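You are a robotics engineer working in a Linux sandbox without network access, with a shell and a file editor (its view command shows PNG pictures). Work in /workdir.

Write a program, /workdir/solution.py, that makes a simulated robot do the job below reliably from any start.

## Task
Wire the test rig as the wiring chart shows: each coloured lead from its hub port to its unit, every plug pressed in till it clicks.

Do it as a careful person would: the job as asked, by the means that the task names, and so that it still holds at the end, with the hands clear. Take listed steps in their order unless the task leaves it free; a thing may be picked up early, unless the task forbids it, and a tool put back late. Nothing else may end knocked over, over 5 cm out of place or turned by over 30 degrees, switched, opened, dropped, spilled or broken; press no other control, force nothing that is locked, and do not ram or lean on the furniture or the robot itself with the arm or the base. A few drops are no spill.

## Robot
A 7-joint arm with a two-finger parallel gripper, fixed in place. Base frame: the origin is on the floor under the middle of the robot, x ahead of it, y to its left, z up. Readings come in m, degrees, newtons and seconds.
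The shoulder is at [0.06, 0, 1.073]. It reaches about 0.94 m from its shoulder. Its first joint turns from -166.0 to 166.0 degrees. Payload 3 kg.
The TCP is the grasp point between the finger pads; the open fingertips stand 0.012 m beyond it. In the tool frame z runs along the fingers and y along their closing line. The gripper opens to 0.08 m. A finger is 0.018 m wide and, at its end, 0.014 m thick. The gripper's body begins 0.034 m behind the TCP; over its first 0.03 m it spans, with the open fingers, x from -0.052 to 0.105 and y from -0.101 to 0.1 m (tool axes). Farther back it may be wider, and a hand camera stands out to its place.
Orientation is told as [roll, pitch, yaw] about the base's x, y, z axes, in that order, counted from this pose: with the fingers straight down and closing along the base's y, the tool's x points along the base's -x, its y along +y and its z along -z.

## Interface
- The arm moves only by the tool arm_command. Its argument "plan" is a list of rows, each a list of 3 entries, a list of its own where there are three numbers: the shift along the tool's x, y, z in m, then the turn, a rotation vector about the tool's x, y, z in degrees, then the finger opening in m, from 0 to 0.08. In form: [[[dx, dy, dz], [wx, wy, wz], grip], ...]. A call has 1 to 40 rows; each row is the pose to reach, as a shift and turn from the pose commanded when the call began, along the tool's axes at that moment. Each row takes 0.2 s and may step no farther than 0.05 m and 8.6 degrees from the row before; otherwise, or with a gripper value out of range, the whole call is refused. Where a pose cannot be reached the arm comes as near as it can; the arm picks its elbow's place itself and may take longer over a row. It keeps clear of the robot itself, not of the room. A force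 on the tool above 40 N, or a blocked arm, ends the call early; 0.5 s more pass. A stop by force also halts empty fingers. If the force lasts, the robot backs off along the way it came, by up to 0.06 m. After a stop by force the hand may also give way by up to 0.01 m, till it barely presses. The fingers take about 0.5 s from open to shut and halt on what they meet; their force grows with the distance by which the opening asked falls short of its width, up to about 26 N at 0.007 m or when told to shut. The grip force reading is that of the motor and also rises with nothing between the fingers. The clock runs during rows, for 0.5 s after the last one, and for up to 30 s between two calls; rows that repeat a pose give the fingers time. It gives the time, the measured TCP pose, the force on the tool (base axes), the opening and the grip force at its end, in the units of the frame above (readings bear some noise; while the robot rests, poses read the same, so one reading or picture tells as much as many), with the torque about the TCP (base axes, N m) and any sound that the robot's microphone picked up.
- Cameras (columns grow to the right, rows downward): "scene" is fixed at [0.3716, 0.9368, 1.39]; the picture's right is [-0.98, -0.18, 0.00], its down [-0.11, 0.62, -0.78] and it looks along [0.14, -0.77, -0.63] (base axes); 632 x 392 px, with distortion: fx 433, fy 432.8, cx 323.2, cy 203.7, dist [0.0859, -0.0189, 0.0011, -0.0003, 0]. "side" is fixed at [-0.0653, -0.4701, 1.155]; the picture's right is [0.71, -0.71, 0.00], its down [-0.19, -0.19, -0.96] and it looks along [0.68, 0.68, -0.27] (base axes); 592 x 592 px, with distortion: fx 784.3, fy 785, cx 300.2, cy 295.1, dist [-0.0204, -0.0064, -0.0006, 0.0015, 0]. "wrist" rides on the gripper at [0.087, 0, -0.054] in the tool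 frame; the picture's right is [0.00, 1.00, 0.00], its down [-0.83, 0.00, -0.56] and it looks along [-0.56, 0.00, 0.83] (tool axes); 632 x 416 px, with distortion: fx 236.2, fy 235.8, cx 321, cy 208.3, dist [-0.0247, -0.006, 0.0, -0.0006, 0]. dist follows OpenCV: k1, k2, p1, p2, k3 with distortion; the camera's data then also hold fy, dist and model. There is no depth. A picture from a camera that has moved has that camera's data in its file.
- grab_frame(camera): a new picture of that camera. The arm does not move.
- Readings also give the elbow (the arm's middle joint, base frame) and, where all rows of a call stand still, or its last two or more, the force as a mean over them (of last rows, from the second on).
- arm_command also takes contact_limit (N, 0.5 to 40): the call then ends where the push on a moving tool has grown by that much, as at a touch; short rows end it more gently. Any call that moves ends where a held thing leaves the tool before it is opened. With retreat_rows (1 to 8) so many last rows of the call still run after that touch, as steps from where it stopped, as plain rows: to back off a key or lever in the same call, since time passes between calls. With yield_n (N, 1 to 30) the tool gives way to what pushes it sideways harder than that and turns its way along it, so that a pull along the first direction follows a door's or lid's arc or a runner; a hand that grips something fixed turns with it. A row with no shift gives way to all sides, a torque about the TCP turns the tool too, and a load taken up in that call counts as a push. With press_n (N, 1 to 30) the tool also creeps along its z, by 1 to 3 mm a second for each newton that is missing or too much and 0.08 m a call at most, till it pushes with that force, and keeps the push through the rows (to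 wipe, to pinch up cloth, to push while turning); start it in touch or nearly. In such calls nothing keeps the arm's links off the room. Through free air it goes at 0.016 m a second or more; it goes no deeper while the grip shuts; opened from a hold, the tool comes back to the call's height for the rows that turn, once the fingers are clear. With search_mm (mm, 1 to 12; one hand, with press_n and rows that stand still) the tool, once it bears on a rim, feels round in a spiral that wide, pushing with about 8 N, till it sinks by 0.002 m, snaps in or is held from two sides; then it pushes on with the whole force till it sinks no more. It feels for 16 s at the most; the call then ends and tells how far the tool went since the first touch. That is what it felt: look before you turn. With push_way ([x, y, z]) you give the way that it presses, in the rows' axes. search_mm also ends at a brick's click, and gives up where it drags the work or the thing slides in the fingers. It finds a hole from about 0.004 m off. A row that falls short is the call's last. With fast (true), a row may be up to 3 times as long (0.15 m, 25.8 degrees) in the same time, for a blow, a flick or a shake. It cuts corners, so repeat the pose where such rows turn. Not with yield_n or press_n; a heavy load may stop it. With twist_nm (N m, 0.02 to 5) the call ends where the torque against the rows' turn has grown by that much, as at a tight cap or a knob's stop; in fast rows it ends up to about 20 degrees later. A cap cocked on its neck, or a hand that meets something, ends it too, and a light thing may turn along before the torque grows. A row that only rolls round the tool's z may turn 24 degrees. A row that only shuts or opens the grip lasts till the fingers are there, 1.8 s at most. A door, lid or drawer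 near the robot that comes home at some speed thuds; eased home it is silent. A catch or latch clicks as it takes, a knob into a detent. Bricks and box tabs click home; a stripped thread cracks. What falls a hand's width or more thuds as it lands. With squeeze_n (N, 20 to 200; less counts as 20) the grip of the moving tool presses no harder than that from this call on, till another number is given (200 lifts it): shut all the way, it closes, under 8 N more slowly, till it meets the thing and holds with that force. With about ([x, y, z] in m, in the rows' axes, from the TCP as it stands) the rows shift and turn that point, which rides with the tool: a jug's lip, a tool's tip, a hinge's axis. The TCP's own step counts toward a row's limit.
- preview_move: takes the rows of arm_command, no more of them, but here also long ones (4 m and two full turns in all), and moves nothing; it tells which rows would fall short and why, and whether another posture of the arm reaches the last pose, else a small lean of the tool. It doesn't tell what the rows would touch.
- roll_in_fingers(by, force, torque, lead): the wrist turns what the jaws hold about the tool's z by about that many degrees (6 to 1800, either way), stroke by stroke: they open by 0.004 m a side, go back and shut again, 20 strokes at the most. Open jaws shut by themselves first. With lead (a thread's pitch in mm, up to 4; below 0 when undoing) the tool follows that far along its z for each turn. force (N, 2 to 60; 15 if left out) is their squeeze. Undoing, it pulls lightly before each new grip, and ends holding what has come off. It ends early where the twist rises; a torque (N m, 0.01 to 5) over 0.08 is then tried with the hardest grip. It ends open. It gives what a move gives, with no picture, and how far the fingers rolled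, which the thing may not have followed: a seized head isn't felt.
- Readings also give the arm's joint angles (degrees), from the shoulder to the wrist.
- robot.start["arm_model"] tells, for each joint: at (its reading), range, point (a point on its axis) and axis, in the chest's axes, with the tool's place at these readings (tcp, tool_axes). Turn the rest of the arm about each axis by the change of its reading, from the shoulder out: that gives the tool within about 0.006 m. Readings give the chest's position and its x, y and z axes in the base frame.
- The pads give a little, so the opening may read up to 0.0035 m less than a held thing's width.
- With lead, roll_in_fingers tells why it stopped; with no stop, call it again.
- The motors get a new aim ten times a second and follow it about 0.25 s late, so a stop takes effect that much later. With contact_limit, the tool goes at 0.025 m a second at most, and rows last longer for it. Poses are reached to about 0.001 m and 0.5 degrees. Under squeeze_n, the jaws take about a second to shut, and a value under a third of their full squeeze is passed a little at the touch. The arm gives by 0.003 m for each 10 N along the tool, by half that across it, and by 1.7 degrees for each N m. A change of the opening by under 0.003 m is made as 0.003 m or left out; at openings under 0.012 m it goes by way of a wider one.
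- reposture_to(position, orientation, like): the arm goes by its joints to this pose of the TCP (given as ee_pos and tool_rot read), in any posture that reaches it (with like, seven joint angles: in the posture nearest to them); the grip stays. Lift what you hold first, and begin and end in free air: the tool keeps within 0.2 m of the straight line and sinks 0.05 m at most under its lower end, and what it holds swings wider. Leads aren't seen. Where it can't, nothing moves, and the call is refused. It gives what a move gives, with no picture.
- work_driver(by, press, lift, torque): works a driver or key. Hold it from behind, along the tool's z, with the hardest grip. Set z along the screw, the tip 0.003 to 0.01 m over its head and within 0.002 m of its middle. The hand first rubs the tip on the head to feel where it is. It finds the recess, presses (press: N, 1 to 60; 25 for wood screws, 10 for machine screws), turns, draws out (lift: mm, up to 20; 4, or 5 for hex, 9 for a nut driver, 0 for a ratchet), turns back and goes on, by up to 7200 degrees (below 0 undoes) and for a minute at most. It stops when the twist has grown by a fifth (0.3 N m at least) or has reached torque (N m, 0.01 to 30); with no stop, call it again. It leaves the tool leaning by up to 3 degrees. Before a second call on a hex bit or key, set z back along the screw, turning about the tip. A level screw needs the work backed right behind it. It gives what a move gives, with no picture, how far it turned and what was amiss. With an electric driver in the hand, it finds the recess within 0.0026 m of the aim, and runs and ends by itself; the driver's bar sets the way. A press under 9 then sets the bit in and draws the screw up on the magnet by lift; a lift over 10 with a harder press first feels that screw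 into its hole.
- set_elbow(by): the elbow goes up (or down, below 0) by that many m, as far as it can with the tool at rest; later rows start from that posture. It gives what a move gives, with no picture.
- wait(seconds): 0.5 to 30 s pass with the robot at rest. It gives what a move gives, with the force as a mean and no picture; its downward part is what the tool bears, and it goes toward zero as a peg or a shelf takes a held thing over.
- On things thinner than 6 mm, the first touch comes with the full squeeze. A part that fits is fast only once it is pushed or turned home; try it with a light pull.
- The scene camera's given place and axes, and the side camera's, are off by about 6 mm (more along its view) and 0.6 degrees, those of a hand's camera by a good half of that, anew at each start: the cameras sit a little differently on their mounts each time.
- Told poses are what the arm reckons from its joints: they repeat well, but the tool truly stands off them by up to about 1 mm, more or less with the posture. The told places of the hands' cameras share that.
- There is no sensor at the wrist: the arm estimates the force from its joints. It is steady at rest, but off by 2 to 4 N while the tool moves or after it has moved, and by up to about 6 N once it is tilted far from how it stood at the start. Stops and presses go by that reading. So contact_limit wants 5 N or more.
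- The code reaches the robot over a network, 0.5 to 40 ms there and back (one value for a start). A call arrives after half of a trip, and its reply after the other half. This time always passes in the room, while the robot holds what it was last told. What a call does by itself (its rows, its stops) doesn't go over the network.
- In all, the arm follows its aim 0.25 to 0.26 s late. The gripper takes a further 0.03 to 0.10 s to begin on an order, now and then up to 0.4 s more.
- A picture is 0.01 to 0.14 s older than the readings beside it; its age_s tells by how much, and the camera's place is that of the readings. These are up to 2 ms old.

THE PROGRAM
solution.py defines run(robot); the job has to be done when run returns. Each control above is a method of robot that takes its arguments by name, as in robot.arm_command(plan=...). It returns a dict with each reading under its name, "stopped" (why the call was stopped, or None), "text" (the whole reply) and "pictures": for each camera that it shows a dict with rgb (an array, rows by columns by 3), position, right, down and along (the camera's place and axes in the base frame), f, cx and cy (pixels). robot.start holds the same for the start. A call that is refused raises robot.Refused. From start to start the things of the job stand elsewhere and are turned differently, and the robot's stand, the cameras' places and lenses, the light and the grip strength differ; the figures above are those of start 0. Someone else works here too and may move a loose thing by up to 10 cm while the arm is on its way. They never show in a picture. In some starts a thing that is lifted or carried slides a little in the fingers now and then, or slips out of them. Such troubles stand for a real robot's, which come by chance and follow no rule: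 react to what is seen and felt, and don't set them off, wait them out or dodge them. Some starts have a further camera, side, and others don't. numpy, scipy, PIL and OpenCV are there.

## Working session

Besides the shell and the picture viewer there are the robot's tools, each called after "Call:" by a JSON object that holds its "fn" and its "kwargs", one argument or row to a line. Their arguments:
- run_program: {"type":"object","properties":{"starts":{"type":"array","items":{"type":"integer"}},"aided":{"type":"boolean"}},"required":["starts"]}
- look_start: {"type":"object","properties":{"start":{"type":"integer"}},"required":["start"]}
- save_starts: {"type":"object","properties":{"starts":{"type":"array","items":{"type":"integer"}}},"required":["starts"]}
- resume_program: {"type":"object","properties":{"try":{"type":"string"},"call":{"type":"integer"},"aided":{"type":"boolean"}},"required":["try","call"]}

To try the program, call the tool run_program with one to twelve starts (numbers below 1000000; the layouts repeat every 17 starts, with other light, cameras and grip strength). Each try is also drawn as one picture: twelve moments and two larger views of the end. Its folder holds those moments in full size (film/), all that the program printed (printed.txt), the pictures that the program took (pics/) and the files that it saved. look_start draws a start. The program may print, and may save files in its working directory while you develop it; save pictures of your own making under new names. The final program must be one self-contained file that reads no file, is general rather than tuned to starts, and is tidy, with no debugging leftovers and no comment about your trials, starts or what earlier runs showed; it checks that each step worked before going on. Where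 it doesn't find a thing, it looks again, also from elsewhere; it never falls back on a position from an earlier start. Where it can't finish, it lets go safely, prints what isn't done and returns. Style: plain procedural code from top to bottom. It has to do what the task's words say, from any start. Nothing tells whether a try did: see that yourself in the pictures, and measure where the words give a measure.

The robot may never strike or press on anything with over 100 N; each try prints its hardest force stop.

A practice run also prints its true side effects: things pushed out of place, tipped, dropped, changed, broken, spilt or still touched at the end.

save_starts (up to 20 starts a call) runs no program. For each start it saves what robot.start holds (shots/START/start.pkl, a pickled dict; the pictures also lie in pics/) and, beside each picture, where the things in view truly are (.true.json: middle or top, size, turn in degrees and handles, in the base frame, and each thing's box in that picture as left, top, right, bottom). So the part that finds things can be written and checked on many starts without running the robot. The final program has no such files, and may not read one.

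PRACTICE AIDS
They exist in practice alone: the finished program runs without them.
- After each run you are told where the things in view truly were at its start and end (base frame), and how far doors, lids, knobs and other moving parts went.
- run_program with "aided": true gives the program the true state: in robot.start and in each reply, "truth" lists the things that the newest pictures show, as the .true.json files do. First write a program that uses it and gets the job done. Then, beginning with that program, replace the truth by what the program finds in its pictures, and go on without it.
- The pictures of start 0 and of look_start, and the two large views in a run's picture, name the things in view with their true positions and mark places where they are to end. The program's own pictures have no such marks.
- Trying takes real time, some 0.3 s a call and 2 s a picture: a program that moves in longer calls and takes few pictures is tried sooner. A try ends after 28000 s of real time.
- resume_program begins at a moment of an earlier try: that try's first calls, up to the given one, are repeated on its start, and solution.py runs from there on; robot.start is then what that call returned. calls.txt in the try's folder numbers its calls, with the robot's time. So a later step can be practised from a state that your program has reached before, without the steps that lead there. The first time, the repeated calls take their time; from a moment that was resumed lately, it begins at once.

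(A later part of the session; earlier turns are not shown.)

```bash
cd /workdir && cat src/60_grasp.py; cat dev/head.py dev/sm.py dev/lg.sh dev/pics.py
```

```text
# ---------------------------------------------------------------- picking a plug up

def box_points(low, high, step):
    return np.stack(np.meshgrid(*[np.linspace(a, b, int(np.ceil((b - a) / step)) + 1) for a, b in zip(low, high)]), -1).reshape(-1, 3)


def hand_points(opening):
    """Points on the fingertips, and on the rest of the hand with some room to spare, in the tool frame."""
    inner = opening / 2
    finger = np.r_[box_points((-0.009, inner - 0.005, -0.006), (0.009, inner + 0.0145, 0.012), 0.01),
                   box_points((-0.012, inner + 0.012, -0.022), (0.012, inner + 0.03, -0.022), 0.012)]
    return np.r_[finger, finger * [1, -1, 1],
                 box_points((-0.021, -0.104, -0.031), (0.021, 0.104, -0.031), 0.016),
                 box_points((-0.033, -0.104, -0.045), (0.033, 0.104, -0.045), 0.022),
                 box_points((-0.056, -0.021, -0.09), (-0.056, 0.021, -0.047), 0.015),
                 box_points((0.072, -0.017, -0.085), (0.12, 0.017, -0.04), 0.016),
                 box_points((-0.05, -0.05, -0.25), (0.05, 0.05, -0.1), 0.1)]


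def skyline(job, points):
    """The height of the known things (bench, rig, seated plugs, chart) under each point."""
    x, y, _ = np.moveaxis(to_rig(job["rig"], points), -1, 0)
    height = np.full(x.shape, BENCH_Z + 0.001)
    for front, back, top in ((-BOARD_X, BOARD_X, BOARD_Z), (HUB_FRONT, HUB_BACK, 0), (UNIT_FRONT, UNIT_BACK, 0), (0.052, BOARD_X, 0.029)):
        height[(x > front - 0.002) & (x < back + 0.002) & (np.abs(y) < BOARD_Y + 0.002)] = top
    for socket in job["seated"]:
        height[np.hypot(x - SOCKETS[socket, 0], y - SOCKETS[socket, 1]) < 0.012] = 2 * HALF_BODY + RELIEF
    x, y, _ = np.moveaxis(to_rig(job["chart"], points), -1, 0)
    chart = np.minimum(BENCH_Z + CHART_SLOPE * (x - CHART_FOOT), CHART_TOP + 0.02)
    return job["rig"][2] + np.maximum(height, np.where(np.abs(y) < CHART_HALF + 0.01, chart, -1))


def room_for(job, places, axes, opening, floor=0.0):
    """The index of the first of many tool poses that the arm reaches with the hand clear of the known things, or None."""
    points = hand_points(opening) @ np.swapaxes(axes, 1, 2) + places[:, None]
    for k in np.flatnonzero((points[..., 2] > np.maximum(skyline(job, points), floor)).all(1)):
        last_joint, from_flip = wrist_state(places[k], axes[k])
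        if stretch(places[k], axes[k]) < 0.712 and -200 < last_joint < 138 and from_flip > 0.05:
            return k
    return None


def plan_grasp(job, colour, place, axes):
    """The best grip on the rear of a plug's body: (cost, tool place, tool axes, opening), or None."""
    plug = PLUGS[colour]
    opening = np.hypot(*plug["size"]) + 0.004 if not plug["round"] else plug["size"][1] + 0.011
    floor = min(place[2] - plug["size"][0] / 2 - 0.0005, job["rig"][2] + BENCH_Z + 0.005)
    diagonal = np.degrees(np.arctan2(*plug["size"]))
    options = []
    for roll in range(0, 360, 6):
        frame = axes @ about_z(roll)
        askew = 0 if plug["round"] else abs((roll + 90) % 180 - 90)
        if abs(frame[2, 1]) > 0.65:
            continue
        for angle in range(35, 111, 5):
            tool = frame @ about_y(-angle)
            for shallow in (0.0, 0.003, 0.005, 0.0065, 0.0075, 0.0085):
                cost = (abs(angle - 43) / 20 + 2 * (angle > WIPE_RANGE) + 80 * shallow + 3 * abs(frame[2, 1])
                        + min((3 * askew / diagonal) ** 2, 2 + (3 * (90 - askew) / (90 - diagonal)) ** 2)
                        + 2 * (1 + tool[2, 2]) - 0.2 * tool[:, 1] @ about_z(job["rig"][3])[:, 1])
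                if tool[2, 2] < -0.66:
                    options.append((cost, place + frame @ [shallow, 0, -0.006] - tool @ PAD_MIDDLE, tool, opening))
    options.sort(key=lambda option: option[0])
    for first in range(0, len(options), 100):
        some = options[first:first + 100]
        free = room_for(job, np.array([o[1] for o in some]), np.array([o[2] for o in some]), opening, floor)
        if free is not None:
            return some[free]
    return None


def over_board(job, point):
    return (np.abs(to_rig(job["rig"], point)[:2]) < [BOARD_X + 0.01, BOARD_Y + 0.01]).all()


def loose_guesses(job, picture, colour):
    """Plug guesses but for those on the chart or in a socket; those beside the rig come first."""
    eye, rig = camera_pose(picture)[0], job["rig"]
    seated = from_rig(rig, SOCKETS[sorted(job["seated"])] + UP * HALF_BODY)
    kept = []
    for place, heading, score in plug_guesses(picture, colour, rig[2] + BOARD_Z):
        sight = unit(place - eye)
        behind, along, _ = to_rig(job["chart"], place)
        in_socket = (np.linalg.norm(np.cross(seated - eye, sight), axis=1) < 0.01).any()
        if not in_socket and not (behind > CHART_FOOT and abs(along) < CHART_HALF + 0.1):
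            on_rig = over_board(job, place) or over_board(job, place + sight * 0.055 / sight[2])
            kept.append((0.4 * on_rig - score, place, heading, score))
    return [guess[1:] for guess in sorted(kept, key=lambda guess: guess[0])]


def inspect(job, colour, spot, way):
    """Looks at a spot from both sides of the way that a plug lies there. Gives the loose plugs of that colour."""
    pictures = [view(job, spot + about_z(way)[:, 1] * side, job["rig"][3], -10, 0.22, 0.08) for side in (0.07, -0.07)]
    track_rig(job, pictures[0])
    plugs = []
    for order in (1, -1):
        for guess in loose_guesses(job, pictures[::order][0], colour)[:4]:
            if plugs and guess[2] < 0.5 or len(plugs) == 2:
                continue
            place, axes, scores = lying_plug(pictures[::order], colour, guess)
            DBG('fit', colour, to_rig(job['rig'], place), axes[:, 2] @ about_z(job['rig'][3]), axes[2, 1], guess[2], scores)
            least = 0.7 if colour != "white" else 0.9 if over_board(job, place) else 0.86
            if scores.mean() > least and scores.min() > 0.55:
                flat = abs(axes[2, 2]) < 0.17 and place[2] < job["rig"][2] + BENCH_Z + 0.015
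                place, axes = sharpen(pictures, colour, place, axes, flat)
                plugs.append(dict(place=place, axes=axes, flat=flat, pictures=pictures, grasp=plan_grasp(job, colour, place, axes)))
                VS(job, colour, place, axes, plugs[-1]['grasp'])
        if plugs:
            break
    return plugs


def find_loose_plugs(job, colour):
    """Looks where a plug was last left, if anywhere, and then over the rig and the bench all round it."""
    rig, heading = job["rig"], job["chart"][3]
    stations = [(0, -0.22), (-0.1, -0.03), (0.03, 0.03), (0, 0.22), (0.05, -0.42)]
    plugs = []
    if colour in job["left_at"]:
        plugs = inspect(job, colour, from_rig(rig, [-0.14, job["left_at"][colour], BOARD_Z]), rig[3])
        stations.insert(2, stations.pop(0))
    for ahead, aside in stations:
        if plugs:
            break
        picture = view(job, rig[:3] + about_z(heading) @ [ahead, aside, 0], heading, -18, 0.33, 0.08)
        track_rig(job, picture)
        for guess in loose_guesses(job, picture, colour)[:2]:
            if not plugs and guess[2] > 0.4:
                plugs = inspect(job, colour, *guess[:2])
    return plugs


def standing_plug(job, pictures, colour, socket):
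    """Fits a plug that should stand in a socket. Its doubt is over 1 if it is missing or has risen."""
    seat = from_rig(job["rig"], SOCKETS[socket] + UP * HALF_BODY)
    place, axes, scores = fit_plug(pictures, colour, seat, tool_axes(job["rig"][3]), np.diag([0.0012, 0.0012, 0.002, 0.06, 0.06, 0]))
    place, axes = sharpen(pictures, colour, place, axes)
    DBG('seat', colour, socket, scores, np.round(1000 * (place - seat) @ about_z(job['rig'][3]), 1), round(np.degrees(np.arccos(-axes[2, 2]))))
    doubt = max((0.8 - scores.max()) / 0.4, (place[2] - seat[2]) / 0.004, np.linalg.norm((place - seat)[:2]) / 0.005)
    return dict(place=place, axes=axes, flat=False, pictures=pictures, doubt=doubt)


def view_sockets(job):
    pictures = [view(job, from_rig(job["rig"], [-0.02, side, 0]), job["rig"][3], 10, 0.19, 0.15) for side in (0.07, -0.07)]
    track_rig(job, pictures[0])
    return pictures


def grip_side(job, colour):
    """Across which of its axes (0 or 1) the fingers hold the plug's body, or None if they don't."""
    size = np.array(PLUGS[colour]["size"])
    misfit = np.abs(job["reading"]["gripper_width"] + 0.0008 - size)
    return None if misfit.min() > 0.0013 else int(misfit[1] <= misfit[0])


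def pick(job, colour, plug):
    """Takes a last look and grips the plug. Gives how it sits in the hand, or None."""
    _, spot, tool, opening = plug["grasp"]
    if not travel(job, spot - 0.035 * tool[:, 2] + 0.008 * UP, tool, opening):
        return None
    picture = look(job)
    across = np.linalg.svd([plug["place"] - camera_pose(picture)[0]])[2][1:]
    place, axes, score = fit_plug([picture], colour, plug["place"], plug["axes"], np.c_[0.002 * across, np.zeros((2, 3))])
    DBG('last look', score, 1000 * (place - plug['place']), 'tool z', tool[:, 2] @ about_z(job['rig'][3]), 'y', tool[:, 1] @ about_z(job['rig'][3]))
    if score[0] < (0.6 if colour == "white" else 0.3) or np.linalg.norm(place - plug["place"]) > 0.004:
        return None
    place, axes = sharpen(plug["pictures"] + [picture], colour, place, axes, plug["flat"])
    grasp = plan_grasp(job, colour, place, axes)
    VS(job, colour, place, axes, grasp)
    if grasp is None or angle_between(tool, grasp[2]) > 25:
        return None
    _, spot, tool, _ = grasp
    move(job, spot + 0.006 * UP, tool, speed=0.04)
    move(job, spot, speed=0.01, contact_limit=6)
    if job["pose"][0][2] > spot[2] + 0.001:
        move(job, spot, speed=0.01, contact_limit=8)
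    if job["pose"][0][2] > spot[2] + 0.003:
        DBG('! blocked')
        back_off(job)
        return None
    spot, tool = job["pose"]
    set_grip(job, 0)
    middle, nose = (place - spot) @ tool * [1, 0, 1], unit(axes[:, 2] @ tool * [1, 0, 1])
    pivot = middle + nose * ((PAD_MIDDLE - middle) @ nose)
    held = dict(colour=colour, side=grip_side(job, colour), pivot=pivot, angle=np.degrees(np.arctan2(nose[0], nose[2])),
                length=(middle - pivot) @ nose + HALF_BODY + PLUGS[colour]["nose"][2])
    DBG('held', held)
    TP(job, colour, 'picked')
    return held


def back_off(job):
    place, axes = job["aim"]
    move(job, place + 0.012 * UP - 0.07 * axes[:, 2], speed=0.08)


def let_go(job):
    set_grip(job, max(job["reading"]["gripper_width"], 0.012) + 0.012)
    back_off(job)
import pickle as _pk, time as _time, sys as _sys
import numpy as _np
_np.set_printoptions(precision=4, suppress=True, linewidth=200)
_log=open('log.txt','w'); _N=[0]; _T0=_time.time()
def DBG(*a):
    print(*[round(float(x),4) if isinstance(x,(float,_np.floating)) else x for x in a],file=_log,flush=True)
def KEEP(job,picture):
    _N[0]+=1
    who=_sys._getframe(2).f_code.co_name
    name=f'k{_N[0]:03d}_{who}'
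    DBG('   pic',name,'real',int(_time.time()-_T0))
    _pk.dump(dict(pic=picture,truth=job['reading'].get('truth'),job={k:v for k,v in job.items() if k not in ('robot','reading')}),open(name+'.pkl','wb'))
def TP(job,c,tag=''):
    T=[t for t in job['reading'].get('truth') or [] if t['name']==c+' plug']
    if T:
        p,A=job['pose']; t=min(T,key=lambda t:_np.linalg.norm(t['centre']-p))
        DBG('   true',tag,c,'rig',to_rig(job['rig'],t['centre']),'tool',(t['centre']-p)@A,'yaw',round(t['yaw']-job['rig'][3]),'tilt',t['tilt'])
def VS(job,col,p,A,grasp):
    T=[t for t in job['reading'].get('truth') or [] if t['name']==col+' plug']
    c=p+A[:,2]*(PLUGS[col]['nose'][2]-RELIEF)/2
    out=['plug',col,to_rig(job['rig'],p),_np.round(A[:,2]@about_z(job['rig'][3]),2),'roll',round(A[2,1],2),'cost',grasp and round(grasp[0],1)]
    if T:
        t=min(T,key=lambda t:_np.linalg.norm(t['centre']-c))
        out+=['err',_np.round((c-t['centre'])*1000,1),round(_np.degrees(_np.arccos(abs(A[2,2])))-t['tilt']),round((_np.degrees(_np.arctan2(A[1,1],A[0,1]))-t['yaw']+90)%180-90)]
    DBG(*out)
def SCENE(job):
    for cam in ('scene','side'):
        if cam in job['robot'].start['pictures']:
            pic=job['robot'].grab_frame(camera=cam)['pictures'][cam]
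            u,v=project(pic,from_rig(job['rig'],[-0.05,0,0.05])); h=int(0.22*pic['f']/_np.linalg.norm(pic['position']-job['rig'][:3]))
            M=_np.array([[1,0,h-u],[0,1,h-v]])*200/h
            cv2.imwrite(f"s{int(job['reading']['time_s']):04d}_{cam}.jpg",cv2.warpAffine(pic['rgb'][:,:,::-1],M,(400,400),flags=cv2.INTER_CUBIC))
import sys,re
for run in sys.argv[1:]:
    print('#',run); line=None; t=0
    for l in open(f'/workdir/runs/{run}/log.txt'):
        w=l.split()
        if not w: continue
        if w[0]=='=====':
            if line: print(line)
            line=f'{int(t):4d} {w[1]:10s}'; mx=0
        elif w[0]=='.':
            t=float(w[1])
            if line:
                m=re.search(r'F \[([^\]]*)\]',l); mx=max(mx,float(m.group(1).split()[2]))
                s=l.split(']')[-1].strip()
                if s: line+=f' <{s}{int(mx) if "snap" in s else "@%d"%t}>'
        elif line is None: continue
        elif w[0]=='plug': last=re.search(r'roll (\S+) cost (\S+)',l).groups(); line+='' if last[1]!='None' else ' nograsp'
        elif w[0]=='last': line+=' look%.2f'%float(re.search(r'\[ *([-\d.]+)',l).group(1))
        elif w[0]=='held': line+=f" r{last[0]} c{last[1]} side{re.search(r'side.: ([^,]*)',l).group(1)} a{re.search(r'angle.: [^(]*.(-?[0-9]*)',l).group(1)}"
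        elif w[0]=='stance': line+=f' |{w[1]}/{w[2]}'
        elif w[0]=='true' and w[1] in('wiped','tipped'): line+=f' {w[1][0]}{w[-1]}'
        elif w[0]=='true' and w[1]=='rocked': line+=' R'
        elif w[0]=='felt': line+=' f%.1f'%float(w[1])
        elif w[0]=='ENTERED': line+=f' in({w[1]},{w[2]})'; mx=0
        elif w[0]=='NOT': line+=f' NF@{int(t)}'
        elif w[0]=='track' and w[1]=='failed': line+=' TRK!'
        elif w[0]=='!': line+=' !'+' '.join(w[1:])
    print(line, 'end',t)
# usage: lg.sh run_start [from-pattern] : compact log
grep -v '^   pic' runs/$1/log.txt | sed -n "/${2:-=====}/,/${3:-ZZZZ}/p" | sed -E 's/np.float(32|64)//g; s/array//g; s/ +/ /g; s/\[ /[/g; s/([0-9]\.[0-9]{4})[0-9]+/\1/g' | cut -c1-210
exec(open('/workdir/dev/env.py').read())
# usage: pics.py cols scale run:section:idx,idx ...
cols,scale=int(sys.argv[1]),float(sys.argv[2]); ims=[]
for a in sys.argv[3:]:
    run,sec,idx=a.split(':'); fs=sections('/workdir/runs/'+run.replace('_','_start'))[sec]
    for i in (range(len(fs)) if idx=='*' else map(int,idx.split(','))):
        if i>=len(fs): continue
        im=load(fs[i])['pic']['rgb'][:380,66:566].copy(); im=cv2.resize(im,None,fx=scale,fy=scale,interpolation=cv2.INTER_AREA if scale<1 else cv2.INTER_CUBIC)
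        im=(255*(im/255.)**0.75).astype(np.uint8)
        cv2.putText(im,f'{run} {sec} {i} {os.path.basename(fs[i])[:-4]}',(4,14),0,0.45,(255,0,255),1); ims.append(im)
show(ims,cols)
```

```bash
cd /workdir && grep -E '^(track|=====)|true (carried|wiped|picked|pressed)' runs/013_start1/log.txt | sed -E 's/ +/ /g' | awk '!/^track/ || NR%1==0' | head -120 | cut -c1-150
```

```text
===== blue7_13
track 30 [-0.088 -1.7793 -0.0717]
track 24 [-0.4653 1.4806 0.1165]
 true picked blue rig [-0.0274 -0.2274 -0.0334] tool [-0.0012 0.0006 0.0132] yaw 174 tilt 90
track 28 [ 0.4653 0.4915 -0.0488]
track 23 [-0.6037 0.3304 -0.0138]
 true carried blue rig [-0.0408 -0.0014 0.0436] tool [-0.0009 -0.0005 0.0126] yaw -91 tilt 17
 true wiped blue rig [-0.0588 -0.001 0.0166] tool [-0.0038 -0.0004 0.0146] yaw -90 tilt 4
 true pressed blue rig [ 0.0265 -0.0009 0.0146] tool [-0.0044 -0.0004 0.0146] yaw -90 tilt 4
===== blue4_70
track 24 [ 0.5094 -0.2154 -0.0164]
 true picked blue rig [-0.1529 -0.0293 -0.0274] tool [0.0017 0.0002 0.0091] yaw 113 tilt 57
===== blue4_91
track 24 [ 0.9907 -0.7045 0.0137]
 true picked blue rig [-0.1527 -0.0386 -0.0274] tool [0.0046 0.0003 0.0066] yaw 96 tilt 54
track 16 [-1.0901 0.0034 -0.0265]
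track 16 [ 0.237 0.1531 -0.0259]
 true carried blue rig [-0.0385 -0.1032 0.0426] tool [0.0043 0.0004 0.0072] yaw 91 tilt 18
 true wiped blue rig [-0.0566 -0.1038 0.0166] tool [ 0.0019 -0.0003 0.0083] yaw 90 tilt 2
 true pressed blue rig [-0.0777 -0.1041 0.0146] tool [ 0.0017 -0.0007 0.0082] yaw 90 tilt 2
===== green5_126
track 27 [-0.4508 0.2772 0.057 ]
track 7 [0.9597 0.6169 0.0412]
 true picked green rig [ 0.1351 -0.2416 -0.0324] tool [-0.0013 0.0003 0.0132] yaw 174 tilt 90
track 26 [-1.3167 0.2743 -0.0328]
track 16 [ 0.6595 -0.2298 0.0574]
 true carried green rig [-0.0366 0.1045 0.0436] tool [-0.0005 -0.0001 0.0129] yaw -90 tilt 22
 true wiped green rig [-0.0528 0.1028 0.0196] tool [-0.0013 -0.0004 0.013 ] yaw -90 tilt 20
track 24 [-2.801 -0.4173 0.9369]
===== green5_260
track 21 [-0.5916 -0.798 -0.008 ]
 true picked green rig [-0.1474 0.1123 -0.0214] tool [ 0.0047 -0.0002 0.0074] yaw -87 tilt 39
track 24 [ 0.0664 1.0597 -0.0139]
track 15 [0.0111 0.6605 0.0212]
 true carried green rig [-0.0376 0.1048 0.0456] tool [0.0043 0.0003 0.0073] yaw -90 tilt 19
 true wiped green rig [-0.0549 0.1035 0.0206] tool [0.004 0.0003 0.0075] yaw -90 tilt 19
track 25 [-4.5334 -0.9976 1.5496]
===== green5_330
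track 20 [ 0.2168 -0.6733 -0.0623]
 true picked green rig [-0.1532 0.0355 -0.0234] tool [0.0051 0.0001 0.0088] yaw -98 tilt 43
track 24 [-0.4583 -0.1035 0.0305]
track 18 [0.5905 0.7273 0.0373]
 true carried green rig [-0.0378 0.1042 0.0446] tool [0.0055 0.0005 0.0085] yaw -90 tilt 18
 true wiped green rig [-0.0559 0.1045 0.0186] tool [0.0028 0.0003 0.0097] yaw -90 tilt 1
 true pressed green rig [0.0277 0.104 0.0116] tool [0.0026 0.0002 0.0106] yaw -90 tilt 1
===== green2_373
track 20 [ 0.1588 -0.6186 -0.0646]
 true picked green rig [-0.1566 0.0511 -0.0254] tool [0.006 0.0003 0.0076] yaw -137 tilt 61
track 17 [-0.1246 0.2162 0.0134]
track 21 [-0.1218 0.0199 0.0272]
 true carried green rig [-0.0357 0.0005 0.0446] tool [ 0.0066 -0.0001 0.0081] yaw -179 tilt 18
 true wiped green rig [-0.0538 0.0007 0.0186] tool [0.0019 0. 0.0099] yaw -180 tilt 0
 true pressed green rig [-0.0791 -0.0001 0.0116] tool [ 0.0024 -0.0001 0.0102] yaw 90 tilt 0
===== red6_413
track 24 [-1.1261 -1.1467 0.0173]
track 14 [1.3059 2.2154 0.1155]
 true picked red rig [ 0.0484 -0.2391 -0.0324] tool [-0.0018 -0.0003 0.0114] yaw -186 tilt 91
track 22 [-0.1424 -1.1 -0.1876]
track 14 [0.1447 0.6261 0.0276]
 true carried red rig [-0.0385 0.0516 0.0446] tool [-0.0017 -0.0004 0.0114] yaw -90 tilt 19
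 true wiped red rig [-0.0565 0.0529 0.0176] tool [-0.004 -0.0001 0.0129] yaw -90 tilt 2
 true pressed red rig [0.0279 0.0514 0.0136] tool [-0.0033 -0.0001 0.0132] yaw -90 tilt 3
===== red0_470
track 19 [ 0.184 -0.6005 0.0303]
 true picked red rig [-0.1655 0.1337 -0.0294] tool [ 0.0008 -0. 0.0093] yaw 74 tilt 61
track 16 [-0.7464 0.0917 0.0164]
track 11 [ 0.5575 0.3459 -0.0037]
 true carried red rig [-0.041 0.1035 0.0436] tool [0.001 0. 0.0103] yaw 102 tilt 14
 true wiped red rig [-0.0583 0.1027 0.0196] tool [ 0.0006 -0.0003 0.0098] yaw 101 tilt 12
track 18 [-4.3541 0.6512 1.0616]
===== red0_568
track 14 [ 0.504 -1.4201 -0.1449]
===== red0_577
track 14 [0.453 0.0053 0.0317]
 true picked red rig [-0.1536 0.0152 -0.0314] tool [ 0.006 -0.0003 0.0102] yaw 114 tilt 73
track 18 [-0.1259 0.2007 0.0114]
track 14 [ 0.672 -0.3012 0.0359]
 true carried red rig [-0.0402 0.1052 0.0466] tool [0.0052 0. 0.0128] yaw 46 tilt 15
 true wiped red rig [-0.0595 0.105 0.0196] tool [ 0.0028 -0.0001 0.0143] yaw 45 tilt 4
 true pressed red rig [-0.0808 0.104 0.0136] tool [ 0.0033 -0.0004 0.0147] yaw 45 tilt 3
===== yellow8_624
track 22 [0.0195 0.5253 0.053 ]
track failed
 true picked yellow rig [-0.1499 -0.2068 -0.0314] tool [0.0004 0.0004 0.0119] yaw 172 tilt 90
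track 17 [-0.554 -0.3056 -0.0408]
track 15 [ 0.5916 0.1278 -0.1378]
 true carried yellow rig [-0.0385 -0.052 0.0446] tool [ 0.0008 -0.0005 0.0125] yaw -90 tilt 17
 true wiped yellow rig [-0.0556 -0.0516 0.0206] tool [ 0.0007 -0.0003 0.0122] yaw -90 tilt 16
track failed
===== yellow8_729
track failed
track 20 [ 0.0037 -3.2161 1.7118]
track 20 [0.0058 0.0207 0.0071]
 true picked yellow rig [-0.0041 -0.0385 0.0116] tool [0.0081 0.0002 0.0083] yaw -145 tilt 83
track 15 [-2.1017 -0.488 0.2656]
===== yellow8_766
track 11 [-0.3102 1.2789 -0.0645]
track 22 [-0.3684 -0.2118 0.0949]
track 23 [ 2.0639 -0.0643 -0.3073]
track 20 [-0.4056 -1.9387 0.21 ]
track 20 [-0.2691 3.0062 -0.2799]
track 10 [-0.0209 -3.8872 0.5068]
===== yellow8_802
track 15 [-1.6 2.1842 -0.2171]
track 22 [ 0.3866 -0.0072 -0.1009]
track 23 [ 1.6403 0.3796 -0.0884]
track 20 [-0.7794 -2.8455 0.1776]
track 17 [ 0.3262 3.8668 -0.3411]
track 10 [ 0.2992 -3.9305 0.5052]
===== yellow8_843
track 12 [-1.1352 2.9104 -0.1113]
track 23 [-0.0822 0.0788 -0.1141]
track 23 [ 0.9821 -0.0501 -0.1064]
track 22 [-0.137 -1.2541 0.1572]
track 18 [ 0.1331 2.3581 -0.3287]
track 10 [ 0.6752 -4.0462 0.5691]
===== yellow8_880
track 16 [-1.7489 3.3703 -0.1822]
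track 22 [ 0.4565 0.1902 -0.0522]
track 23 [ 0.9797 -0.622 -0.1682]
```

```bash
cd /workdir && cat src/30_rig.py src/40_plugs.py src/50_chart.py
```

```text
# ---------------------------------------------------------------- finding the rig

def rig_guesses(picture, top, middle=(0.5, 0.0), span=0.9, step=0.005):
    """Likely rig poses, best first: a dark bar and a row of grey blocks with a strip of wood between."""
    ticks = np.arange(-span, span, step)
    frame = np.array([middle[0], middle[1], top, 0.0])
    colours = log_colours(picture)
    warm = colours[..., 0] - colours[..., 2]
    warm = np.minimum(warm, 3 * (colours[..., 0] - colours[..., 1]))
    warm = np.clip(warm - np.percentile(warm, 20), 0.0, 0.6)
    on_top = project(picture, level_grid(frame, ticks, ticks))
    seen = sample(np.ones_like(warm), on_top) > 0.99
    in_reach = np.linalg.norm((level_grid(frame, ticks, ticks) - SHOULDER)[..., :2], axis=-1) < 0.95
    layers = [sample(warm, project(picture, level_grid(frame, ticks, ticks, BOARD_Z))), sample(warm, on_top),
              sample(colours.mean(2), on_top)]
    layers = [np.where(seen, layer, np.median(layer[seen]) if seen.any() else 0).astype(np.float32) for layer in layers]
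    half = int(0.2 / step)
    around = level_grid(np.zeros(4), *[np.arange(-half, half + 1) * step] * 2)

    def mean_over(layer, region):
        return cv2.filter2D(layer, -1, (region / region.sum()).astype(np.float32), borderType=cv2.BORDER_REPLICATE)

    found = []
    for heading in range(-96, 97, 6):
        x, y, _ = np.moveaxis(around @ about_z(heading), -1, 0)
        wide = np.abs(y) < HUB_END
        hub = wide & (x > HUB_FRONT + 0.014) & (x < HUB_BACK)
        strip = wide & (x > HUB_BACK + 0.005) & (x < UNIT_FRONT - 0.005)
        blocks = wide & (x > UNIT_FRONT) & (x < UNIT_BACK)
        beside = (np.abs(np.abs(y) - 0.155) < 0.015) & (x > HUB_FRONT) & (x < UNIT_FRONT)
        before = wide & (np.abs(x + 0.15) < 0.015)
        wood = mean_over(layers[0], strip)
        cues = [wood - mean_over(layers[0], beside), wood - mean_over(layers[1], hub),
                wood - mean_over(layers[1], blocks),
                mean_over(layers[2], beside | before | blocks | strip) - mean_over(layers[2], hub)]
        score = np.prod(np.maximum(cues, 0), 0) * seen * in_reach
        i, j = np.unravel_index(score.argmax(), score.shape)
        found.append((score[i, j] ** 0.25, np.array([middle[0] + ticks[i], middle[1] + ticks[j], top, heading])))
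    guesses = []
    for score, rig in sorted(found, key=lambda item: -item[0]):
        if score > 0.1 and all(np.linalg.norm(rig[:2] - other[:2]) > 0.04 or abs(rig[3] - other[3]) > 20 for other in guesses):
            guesses.append(rig)
    return guesses[:3]


PLAN_STEP = 0.0005
PLAN_XS, PLAN_YS = np.arange(-0.135, 0.0751, PLAN_STEP), np.arange(-0.16, 0.1601, PLAN_STEP)


def plan_view(picture, rig):
    """The sockets' plane as seen from straight above: its fine detail, and where it is in view."""
    pixels = project(picture, level_grid(rig, PLAN_XS, PLAN_YS))
    grey = np.sqrt(picture["rgb"].astype(np.float32).mean(2) + 4)
    seen = sample(clear_of_hand(picture, 3), pixels) > 0.99
    flat = sample(grey, pixels, cv2.INTER_CUBIC) * seen
    smooth = cv2.GaussianBlur(flat, (0, 0), 6) / (cv2.GaussianBlur(seen.astype(np.float32), (0, 0), 6) + 1e-6)
    return cv2.GaussianBlur((flat - smooth) * seen, (0, 0), 1.0), seen


def plan_window(centre, half):
    i, j = int(round((centre[0] - PLAN_XS[0]) / PLAN_STEP)), int(round((centre[1] - PLAN_YS[0]) / PLAN_STEP))
    a, b = (int(round(size / PLAN_STEP)) for size in half)
    return slice(i - a, i + a + 1), slice(j - b, j + b + 1)


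def roundness(detail):
    """How much each place is the middle of a small outline that looks the same when turned half round."""
    gx, gy = cv2.Sobel(detail, -1, 0, 1)[::2, ::2], cv2.Sobel(detail, -1, 1, 0)[::2, ::2]
    size = np.hypot(gx, gy)
    gx, gy = (g / (size + 2 * np.median(size) + 1e-6) for g in (gx, gy))
    votes = np.zeros((2,) + gx.shape, np.float32)
    for a in range(0, 8):
        for b in range(-9, 10):
            if a > 0 or b > 0:
                for k, g in enumerate((gx, gy)):
                    votes[k] -= np.roll(g, (a, b), (0, 1)) * np.roll(g, (-a, -b), (0, 1))
    energy = [cv2.boxFilter(g * g, -1, (19, 15), normalize=False) / 2 + 1.5 for g in (gx, gy)]
    return np.minimum(votes[0] / energy[0], votes[1] / energy[1])


def socket_middles(picture, rig):
    """Rig-frame points where the sockets' middles appear, near where they are expected, and which were seen."""
    detail, seen = plan_view(picture, rig)
    points, good = SOCKETS.copy(), np.zeros(len(SOCKETS), bool)
    for k, socket in enumerate(SOCKETS):
        inner, outer = plan_window(socket, (0.009, 0.011)), plan_window(socket, (0.013, 0.015))
        peak, score = fine_peak(cv2.matchTemplate(detail[outer], detail[inner][::-1, ::-1].copy(), cv2.TM_CCOEFF_NORMED))
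        points[k, :2] += (peak - 8) * PLAN_STEP / 2
        good[k] = score > 0.55 and seen[inner].all() and np.abs(peak - 8).max() < 7.5
    return points, good


def fit_sockets(picture, rig):
    """Lays the pattern of ten sockets on a close picture. Gives the rig pose and the picture fitted to it, or None."""
    votes = cv2.GaussianBlur(cv2.dilate(roundness(plan_view(picture, rig)[0]), np.ones((3, 3))), (0, 0), 1)
    votes = np.pad(votes, 30)
    best = (-1.0, None)
    for scale in np.arange(0.92, 1.081, 0.01):
        for angle in np.arange(-8, 8.1, 0.5):
            spots = scale * SOCKETS @ about_z(angle).T
            index = np.round((spots[:, :2] - [PLAN_XS[0], PLAN_YS[0]]) / 0.001).astype(int) + 30
            total = sum(votes[i - 20:i + 21, j - 20:j + 21] for i, j in index)
            peak, score = fine_peak(total)
            if score > best[0]:
                best = (score, spots + np.r_[(peak - 20) * 0.001, 0])
    points, good = best[1], np.ones(len(SOCKETS), bool)
    fitted = dict(picture)
    for _ in range(3):
        pixels = project(fitted, from_rig(rig, points[good]))
        rig = least_squares(lambda r: (project(picture, from_rig(r, SOCKETS[good])) - pixels).ravel(), rig,
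                            loss="soft_l1", x_scale=[1, 1, 1, 500]).x
        fit = least_squares(lambda m: np.r_[(project(picture, from_rig(rig, SOCKETS[good]), picture["mount"] + m) - pixels).ravel(),
                                            10 * m], np.zeros(6), loss="soft_l1", f_scale=0.3)
        fitted["mount"] = picture["mount"] + fit.x
        points, good = socket_middles(fitted, rig)
        if good.sum() < 6:
            return None
    errors = np.linalg.norm(points - SOCKETS, axis=1)
    DBG('sockets', best[0], good.sum(), errors * 1000, rig)
    return (rig, fitted) if (good & (errors < 0.0006)).sum() >= 6 else None


def learn_marks(picture, rig):
    """Remembers how each socket and each half of its label look, to find the rig again by them."""
    detail, seen = plan_view(picture, rig)
    marks = []
    for socket in SOCKETS:
        for shift, half in (((0, 0), (0.009, 0.011)), ((-0.018, 0.01), (0.007, 0.011)), ((-0.018, -0.01), (0.007, 0.011))):
            centre = socket + np.r_[shift, 0]
            if seen[plan_window(centre, half)].all():
                marks.append((centre, np.array(half), detail[plan_window(centre, half)].copy()))
    return marks


def match_marks(picture, rig, marks, reach):
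    """Rig-frame places of the marks that show near their expected places, and the pixels where they do."""
    detail, seen = plan_view(picture, rig)
    centres, spots = [], []
    for centre, half, patch in marks:
        if seen[plan_window(centre, half)].mean() > 0.9:
            scores = cv2.matchTemplate(detail[plan_window(centre, half + reach)], patch, cv2.TM_CCOEFF_NORMED)
            peak, score = fine_peak(scores)
            if score > 0.62:
                centres.append(centre)
                spots.append(centre + np.r_[(peak - (len(scores) - 1) / 2) * PLAN_STEP, 0])
    if len(centres) < 4:
        return np.zeros((0, 3)), np.zeros((0, 2))
    centres, spots = np.array(centres), np.array(spots)
    agree = cv2.estimateAffinePartial2D(centres[:, :2] * 1000, spots[:, :2] * 1000, ransacReprojThreshold=1.5)[1].ravel() > 0
    return centres[agree], project(picture, from_rig(rig, spots[agree]))


def pad_edges(picture):
    """Pixels on the tips and on the backs of the two black finger pads, with the tool axis and the value that each marks."""
    place, axes = picture["tool"]
    grey = cv2.GaussianBlur(picture["rgb"].astype(np.float32).mean(2), (0, 0), 0.5)
    step = 0.0001
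    ys, zs = np.arange(-0.01, 0.02, step), np.arange(-0.02, 0.028, step)
    y, z = np.meshgrid(ys, zs, indexing="ij")
    edges = []
    for side in (1, -1):
        grid = np.stack([np.full_like(y, PAD_FACE), side * (picture["opening"] / 2 + y), z], -1)
        pixels = project(picture, grid @ axes.T + place)
        face = sample(grey, pixels, cv2.INTER_CUBIC)
        level = np.log(np.maximum(face, 0) + 10)
        tip_inside, back_inside = cv2.blur(level, (20, 60)), cv2.blur(level, (130, 20))
        rise_tip = np.roll(tip_inside, (45, -14), (0, 1)) - np.roll(tip_inside, (45, 14), (0, 1))
        rise_back = np.roll(back_inside, (-14, 85), (0, 1)) - np.roll(back_inside, (14, 85), (0, 1))
        corner = (np.minimum(rise_tip, rise_back) + 0.3 * (rise_tip + rise_back))[100:-25, 180:-25]
        i, j = np.array(np.unravel_index(corner.argmax(), corner.shape)) + [100, 180]
        if min(rise_tip[i, j], rise_back[i, j]) < 0.5:
            continue
        for axis, profile, line, value in (
                (2, face[i - 70:i - 20, j - 22:j + 23].mean(0), pixels[i - 45, j - 22:j + 23], PAD_TIP),
                (1, face[i - 18:i + 19, j - 140:j - 30].mean(1), pixels[i - 18:i + 19, j - 85],
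                 side * (picture["opening"] / 2 + PAD_BACK))):
            dark = (profile[-5:].mean() - profile) / (profile[-5:].mean() - profile[:5].mean())
            at = np.clip((dark - 0.25) * 2, 0, 1).sum() - 0.5
            edges.append(([np.interp(at, np.arange(len(line)), line[:, k]) for k in (0, 1)], axis, value))
    return edges


def pad_errors(picture, edges, mount):
    """How far, in the tool frame, the seen pad edges lie from where they are."""
    place, axes = picture["tool"]
    eye, ways = rays(dict(picture, mount=mount), [edge[0] for edge in edges])
    eye, ways = (eye - place) @ axes, ways @ axes
    points = eye + ways * ((PAD_FACE - eye[0]) / ways[:, :1])
    return np.array([point[axis] - value for point, (_, axis, value) in zip(points, edges)])


def calibrate(pictures, rig, marks, pad_weight=2000):
    """Solves for how the hand camera sits and where the rig is, from the rig's marks and the finger pads."""
    matches = [match_marks(picture, rig, marks, 0.014) for picture in pictures]
    pads = [pad_edges(picture) for picture in pictures]

    def errors(x):
        parts = [x[:3] / 0.003, x[3:6] / 0.007]
        for k, (picture, (centres, pixels), edges) in enumerate(zip(pictures, matches, pads)):
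            play = x[10 + 6 * k:16 + 6 * k]
            parts += [(project(picture, from_rig(x[6:10], centres), x[:6] + play) - pixels).ravel() / 0.2,
                      play[:3] / 0.0004, play[3:] / 0.001]
            if edges:
                parts.append(pad_errors(picture, edges, x[:6]) * pad_weight)
        return np.concatenate(parts)

    fit = least_squares(errors, np.r_[np.zeros(6), rig, np.zeros(6 * len(pictures))], loss="soft_l1", f_scale=2, x_scale="jac")
    DBG('calibrate', [len(m[0]) for m in matches], [len(p) for p in pads], fit.x[:10], 'rms', np.sqrt(np.mean(fit.fun ** 2)))
    return fit.x[:6], fit.x[6:10], [len(centres) for centres, _ in matches]


def measure_rig(job, guess):
    """Closes in on a guess, and measures both the rig and the hand camera's seat. Tells whether the rig was there."""
    overview = view(job, guess[:3], bearing(guess) - 20, -10, 0.38, 0.15)
    for rig in rig_guesses(overview, guess[2], guess[:2], 0.35)[:1]:
        middle = from_rig(rig, [-0.03, 0, 0])
        pictures = [view(job, middle, rig[3], -4, 0.18, 0.075)]
        fitted = fit_sockets(pictures[0], rig)
        if fitted:
            rig, marks = fitted[0], learn_marks(fitted[1], fitted[0])
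            pictures += [view(job, middle, rig[3] + swing, -5, 0.2, 0.13) for swing in (65, -50)]
            mount, rig, counts = calibrate(pictures, rig, marks)
            if min(counts) >= 8:
                job.update(mount=mount, rig=rig, marks=marks)
                return True
    return False


def find_rig(job):
    """Tries what the fixed cameras suggest, then looks over the bench with the hand camera."""
    top = job["rig"][2]
    for camera in ("scene", "side", "scene"):
        if camera in job["robot"].start["pictures"]:
            if any(measure_rig(job, guess) for guess in rig_guesses(look(job, camera), top)[:2]):
                return True
    return any(measure_rig(job, np.r_[about_z(way)[:2, 0] * 0.7, top, 0]) for way in (30, 0, 60, -30, -60))


def fit_marks(job, picture, rig, reach):
    """The rig pose near a given one that fits the marks in a picture, or None."""
    centres, pixels = match_marks(picture, rig, job["marks"], reach)
    if len(centres) < 5:
        return None

    def errors(x):
        return np.r_[(project(picture, from_rig(rig + np.insert(x, 2, 0), centres)) - pixels).ravel() / 0.3, x[2]]

    shift = least_squares(errors, np.zeros(3), loss="soft_l1", x_scale=[1, 1, 500]).x
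    DBG('track', len(centres), shift * [1000, 1000, 1])
    return rig + np.insert(shift, 2, 0)


def track_rig(job, picture):
    """Finds the rig again in a picture, also if it has been moved. Tells whether it was seen."""
    rig = fit_marks(job, picture, job["rig"], 0.008)
    if rig is None:
        DBG('track failed')
        for guess in rig_guesses(picture, job["rig"][2], job["rig"][:2], 0.3):
            rough = fit_marks(job, picture, guess, 0.018)
            rig = None if rough is None else fit_marks(job, picture, rough, 0.004)
            if rig is not None:
                break
    if rig is not None:
        job["rig"] = rig
    return rig is not None


# ---------------------------------------------------------------- finding plugs

def likeness(picture, colour):
    """An image in which a lead of that colour stands about 1 above its surroundings, and one of small gaps in it, as in print."""
    colours = log_colours(picture, 22)
    hue = np.float32(PLUGS[colour]["hue"])
    seen = colours[..., :2] - colours[..., 1:]
    if colour == "white":
        image = 1.5 * colours.mean(2) - np.minimum(2.5 * np.linalg.norm(seen - hue, axis=2), 1.2)
    else:
        image = np.clip((seen @ hue - np.abs(seen @ (hue[::-1] * np.float32([1, -1])))) / (hue @ hue), 0, 1)
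    return image, cv2.morphologyEx(image, cv2.MORPH_BLACKHAT, np.ones((5, 5)))


def plug_guesses(picture, colour, height, step=0.0015):
    """Rough poses of plugs that lie near that height, best first: a short bar with a cable at one end only."""
    eye = camera_pose(picture)[0]
    middle = on_level(picture, [[picture["cx"], picture["cy"] - 40]], height)[0]
    ticks = np.arange(-1.15, 1.15, step / (eye[2] - height)) * (eye[2] - height)
    points = level_grid(np.r_[middle, 0], ticks, ticks)
    pixels = project(picture, points)
    flat, mottle = (sample(image, pixels) for image in likeness(picture, colour))
    seen = cv2.erode(sample(clear_of_hand(picture, 3), pixels), np.ones((15, 15))) > 0.99
    around = level_grid(np.zeros(4), *[np.arange(-22, 23) * step] * 2)
    side = PLUGS[colour]["size"][1] / 2
    headings = np.arange(0, 360, 12)
    scores = []
    for heading in headings:
        u, v, _ = np.moveaxis(around @ about_z(heading), -1, 0)

        def mean_over(along, across, length, width, image=flat):
            region = np.clip((length - np.abs(u - along)) / step + 0.5, 0, 1) * np.clip((width - np.abs(v - across)) / step + 0.5, 0, 1)
            return cv2.filter2D(image, -1, (region / region.sum()).astype(np.float32))

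        cable, front = mean_over(-0.023, 0, 0.007, 0.0015), mean_over(0.02, 0, 0.003, 0.007)
        cues = []
        for sign in (1, -1):
            body = mean_over(0, sign * side * 0.5, 0.009, 0.0018)
            cues += [body - mean_over(0, sign * (side + 0.0055), 0.011, 0.002), body - front,
                     1.3 * (cable - mean_over(-0.023, sign * 0.007, 0.007, 0.002))]
        cues = np.tanh(1.5 * np.array(cues))
        scores.append(0.6 * cues.min(0) + 0.4 * cues.mean(0) - 3 * mean_over(0, 0, 0.009, 0.002, mottle))
    best = np.max(scores, 0) * seen
    peaks = np.argwhere((best == cv2.dilate(best, np.ones((15, 15)))) & (best > 0.25))
    peaks = sorted(map(tuple, peaks), key=lambda peak: -best[peak])[:8]
    return [(points[peak], headings[np.argmax([score[peak] for score in scores])], best[peak]) for peak in peaks]


def outline(colour, eyes):
    """Points on a plug's outline, their outward ways and their weights, as seen from eyes given in the plug's frame."""
    half = np.array(PLUGS[colour]["size"]) / 2
    bend = half[0] if PLUGS[colour]["round"] else 0.0012

    def rim(ways):
        return np.sign(ways) * np.r_[half - bend, 0] + bend * ways

    facing = unit(eyes * [1, 1, 0])[:, None]
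    sideways = np.cross(UP, facing) * np.array([1, -1])[:, None]
    points = [rim(sideways) + UP * z for z in np.linspace(-0.0105, 0.0105, 6)]
    points += [sideways * radius + UP * z for z, radius in ((-0.0165, 0.0033), (-0.019, 0.003), (-0.022, 0.0026), (-0.026, 0.002))]
    ways = [sideways] * len(points)
    weights = [1.0] * 2 * len(points)
    for end, shares in ((1, (-0.7, -0.45, -0.15, 0.15, 0.45, 0.7)), (-1, (-0.8, -0.7, 0.7, 0.8))):
        depth = facing * np.where(eyes[:, 2] * end > HALF_BODY, -1, 1)[:, None, None]
        start = rim(sideways[:, :1]) * np.array(shares)[:, None]
        if PLUGS[colour]["round"]:
            reach = bend * np.sqrt(1 - np.array(shares)[:, None] ** 2)
        else:
            reach = ((half - start[..., :2] * np.sign(depth[..., :2])) / (np.abs(depth[..., :2]) + 1e-6)).min(-1, keepdims=True)
        points.append(start + depth * reach + UP * end * HALF_BODY)
        ways.append(np.broadcast_to(UP * end, start.shape))
        weights += [1.0 if end > 0 else 0.5] * len(shares)
    return np.concatenate(points, 1), np.concatenate(ways, 1), np.array(weights) / np.sum(weights)


def outline_contrast(layer, colour, places, axes, margin):
    """For many poses at once: how well a picture shows the plug's colour just inside the outline and not just outside."""
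    picture, image, mottle, clear = layer
    eye, lens = camera_pose(picture)
    points, ways, weights = outline(colour, np.einsum("ni,nij->nj", eye - places, axes))
    to_camera = np.swapaxes(axes, 1, 2) @ lens
    inner, outer = (to_pixels(picture, ((points + sign * margin * ways) @ to_camera + ((places - eye) @ lens)[:, None]).astype(np.float32))
                    for sign in (-1, 1))
    within = np.concatenate([inner[:, 0:12:2] * share + inner[:, 1:12:2] * (1 - share) for share in (0.2, 0.5, 0.8)], 1)
    contrast = np.tanh(2 * (sample(image, inner) - sample(image, outer))) * sample(clear, inner) * sample(clear, outer)
    return contrast @ weights - 2 * (sample(mottle, within) * sample(clear, within)).mean(1)


def fit_plug(pictures, colour, place, axes, spread, rolls=()):
    """Fits a plug's outline to pictures by a narrowing random search. Gives its place, its axes and each picture's score.

    The rows of spread are the ways in which the pose is uncertain: a shift, then turns about the plug's own axes.
    """
    layers = [(picture, *likeness(picture, colour), clear_of_hand(picture, 2)) for picture in pictures]
    chance = np.random.default_rng(0)

    def poses(changes):
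        tips, rolls = (Rotation.from_rotvec(changes[:, 3:] * part).as_matrix() for part in ([1, 1, 0], UP))
        return place + changes[:, :3], axes @ tips @ rolls

    def narrow(changes, margins):
        for margin in margins:
            scores = sum(outline_contrast(layer, colour, *poses(changes), margin) for layer in layers)
            best = changes[np.argsort(-scores)[:30]]
            changes = np.r_[best[:10], best[chance.integers(15, size=300)]
                            + 0.16 * chance.normal(size=(300, 30)) @ (best - best.mean(0))]
        return scores.max(), changes

    finest = max(1.5 * np.linalg.norm(camera_pose(pictures[-1])[0] - place) / pictures[-1]["f"], 0.0007)
    changes = narrow(chance.normal(size=(2000, len(spread))) @ spread, np.linspace(0.003, 0.0018, 6))[1]
    wobble = chance.normal(size=changes.shape) * [0.0004, 0.0004, 0.0004, 0.03, 0.03, 0.25]
    starts = [changes + wobble + np.eye(6)[5] * np.radians(roll) for roll in rolls] or [changes]
    fits = [narrow(start, np.linspace(0.0015, finest, 7)) for start in starts]
    places, turned = poses(max(fits, key=lambda fit: fit[0])[1][:10].mean(0, keepdims=True))
    return places[0], turned[0], np.array([outline_contrast(layer, colour, places, turned, 1.2 * finest)[0] for layer in layers])


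def outline_edges(picture, image, clear, colour, place, axes):
    """Outline points in the plug's frame, the pixels of the edges found near them, the ways across those and their weights."""
    points, ways, weights = (part[0] if part.ndim > 1 else part for part in outline(colour, ((camera_pose(picture)[0] - place) @ axes)[None]))
    pixels = project(picture, points @ axes.T + place)
    across = unit(project(picture, (points + 0.001 * ways) @ axes.T + place) - pixels)
    steps = np.arange(-5, 5.1, 0.25)
    line = pixels[:, None] + across[:, None] * steps[:, None]
    rgb, like = sample(picture["rgb"].astype(np.float32), line), sample(image, line)
    drop = np.clip(like[:, :-12] - like[:, 12:], 0, 0.6) * sample(clear, line).min(1, keepdims=True)
    strength = (drop * np.linalg.norm(rgb[:, 4:-8] - rgb[:, 8:-4], axis=2)) ** 2 + 1e-9
    found = pixels + across * (strength @ steps[6:-6] / strength.sum(1))[:, None]
    return points, found, across, np.sqrt(weights / weights.max()) * drop.max(1) / 0.6


def sharpen(pictures, colour, place, axes, flat=False):
    """Refines a plug's pose till its outline lies on the edges in the pictures. A flat one may only turn about the vertical."""
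    if flat:
        axes = about_z(np.degrees(np.arctan2(axes[1, 2], axes[0, 2]))) @ about_y(90)
    freedom = np.array([0.3, 0.002, 0.002]) if flat else 0.3
    layers = [(picture, likeness(picture, colour)[0], clear_of_hand(picture, 2)) for picture in pictures]
    for _ in range(5):
        edges = [outline_edges(*layer, colour, place, axes) for layer in layers]

        def errors(x):
            turned = axes @ turn(x[3:6])
            return np.concatenate([x[:3] / 0.005, x[3:6] / freedom, x[6:] / 0.3] + [
                (((project(picture, points @ turned.T + place + x[:3]) - found) * across).sum(1) + x[6]) * weights / 0.4
                for picture, (points, found, across, weights) in zip(pictures, edges)])

        change = least_squares(errors, np.zeros(7), loss="soft_l1", x_scale="jac", max_nfev=8).x
        place, axes = place + change[:3], axes @ turn(change[3:6])
    return place, axes


def lying_plug(pictures, colour, guess):
    """Fits a plug to pictures, from a guess made in the first of them."""
    place, heading = guess[:2]
    sight = unit(place - camera_pose(pictures[0])[0])
    spread = np.r_[np.diag([0.002, 0.002, 0.002, 0.2, 0.4, 0]), [np.r_[sight * 0.014 / abs(sight[2]), 0, 0, 0]]]
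    return fit_plug(pictures, colour, place, about_z(heading) @ about_y(110), spread,
                    [0] if PLUGS[colour]["round"] else [0, 45, 90, 135])


# ---------------------------------------------------------------- reading the chart

def read_chart(picture, top, step=0.004):
    """Finds the chart's two rows of coloured pads. Gives its frame and each colour's (unit, hub) sockets, or None."""
    pads = []
    for colour in PLUGS:
        image = likeness(picture, colour)[0]
        blobs, ground = (cv2.morphologyEx(image, cv2.MORPH_OPEN, np.ones((size, size))) for size in (5, 17))
        pads.append(cv2.GaussianBlur(np.minimum((blobs - ground) * clear_of_hand(picture, 6), 0.7), (0, 0), 1.5))
    any_pad = np.max([pad * (0.3 if colour == "white" else 1) for colour, pad in zip(PLUGS, pads)], 0)
    eye, lens = camera_pose(picture)
    ahead = np.r_[eye[:2], top, np.degrees(np.arctan2(lens[1, 2], lens[0, 2]))]
    places = level_grid(ahead, np.arange(0.25, 0.85, step), np.arange(-0.45, 0.45, step))
    levels = {z: sample(any_pad, project(picture, places + UP * z)) for z in set(CHART_PADS[:, 2])}
    best = (-1.0, None)
    for swing in range(-60, 61, 2):
        shifts = np.round(CHART_PADS @ about_z(swing).T / step).astype(int)
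        total = sum(np.roll(levels[pad[2]], -shift[:2], (0, 1)) for pad, shift in zip(CHART_PADS, shifts))
        if total.max() > best[0]:
            best = (total.max(), np.r_[places.reshape(-1, 3)[total.argmax()], ahead[3] + swing])
    pixels = project(picture, from_rig(best[1], CHART_PADS)).reshape(2, 5, 2)
    shown = np.array([sample(cv2.dilate(pad, np.ones((3, 3))), pixels) for pad in pads])
    white = list(PLUGS).index("white")
    shown[white] = np.maximum(shown[white] - 2 * np.delete(shown, white, 0).max(0), 0)
    columns = shown.argmax(2)
    ranked = np.sort(shown, 2)
    DBG('chart', best, ranked[..., -1].min(), (ranked[..., -2] / (ranked[..., -1] + 1e-6)).max())
    if (ranked[..., -1] < 0.08 + 1.5 * ranked[..., -2]).any() or any(len(set(row)) < 5 for row in columns.T):
        return None
    return best[1], {colour: (5 + int(at_unit), int(at_hub)) for colour, (at_hub, at_unit) in zip(PLUGS, columns)}


def find_chart(job):
    """Looks about from over the rig until the chart is read."""
    for swing, back in ((-35, 0.15), (-45, 0.05), (-15, 0.1), (15, 0.15), (-70, 0.15), (50, 0.15)):
        rig = job["rig"]
        found = read_chart(view(job, rig[:3], bearing(rig) + swing, 28, 0.27, back), rig[2])
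        if found:
            job["chart"], job["wiring"] = found
            return True
    return False
```

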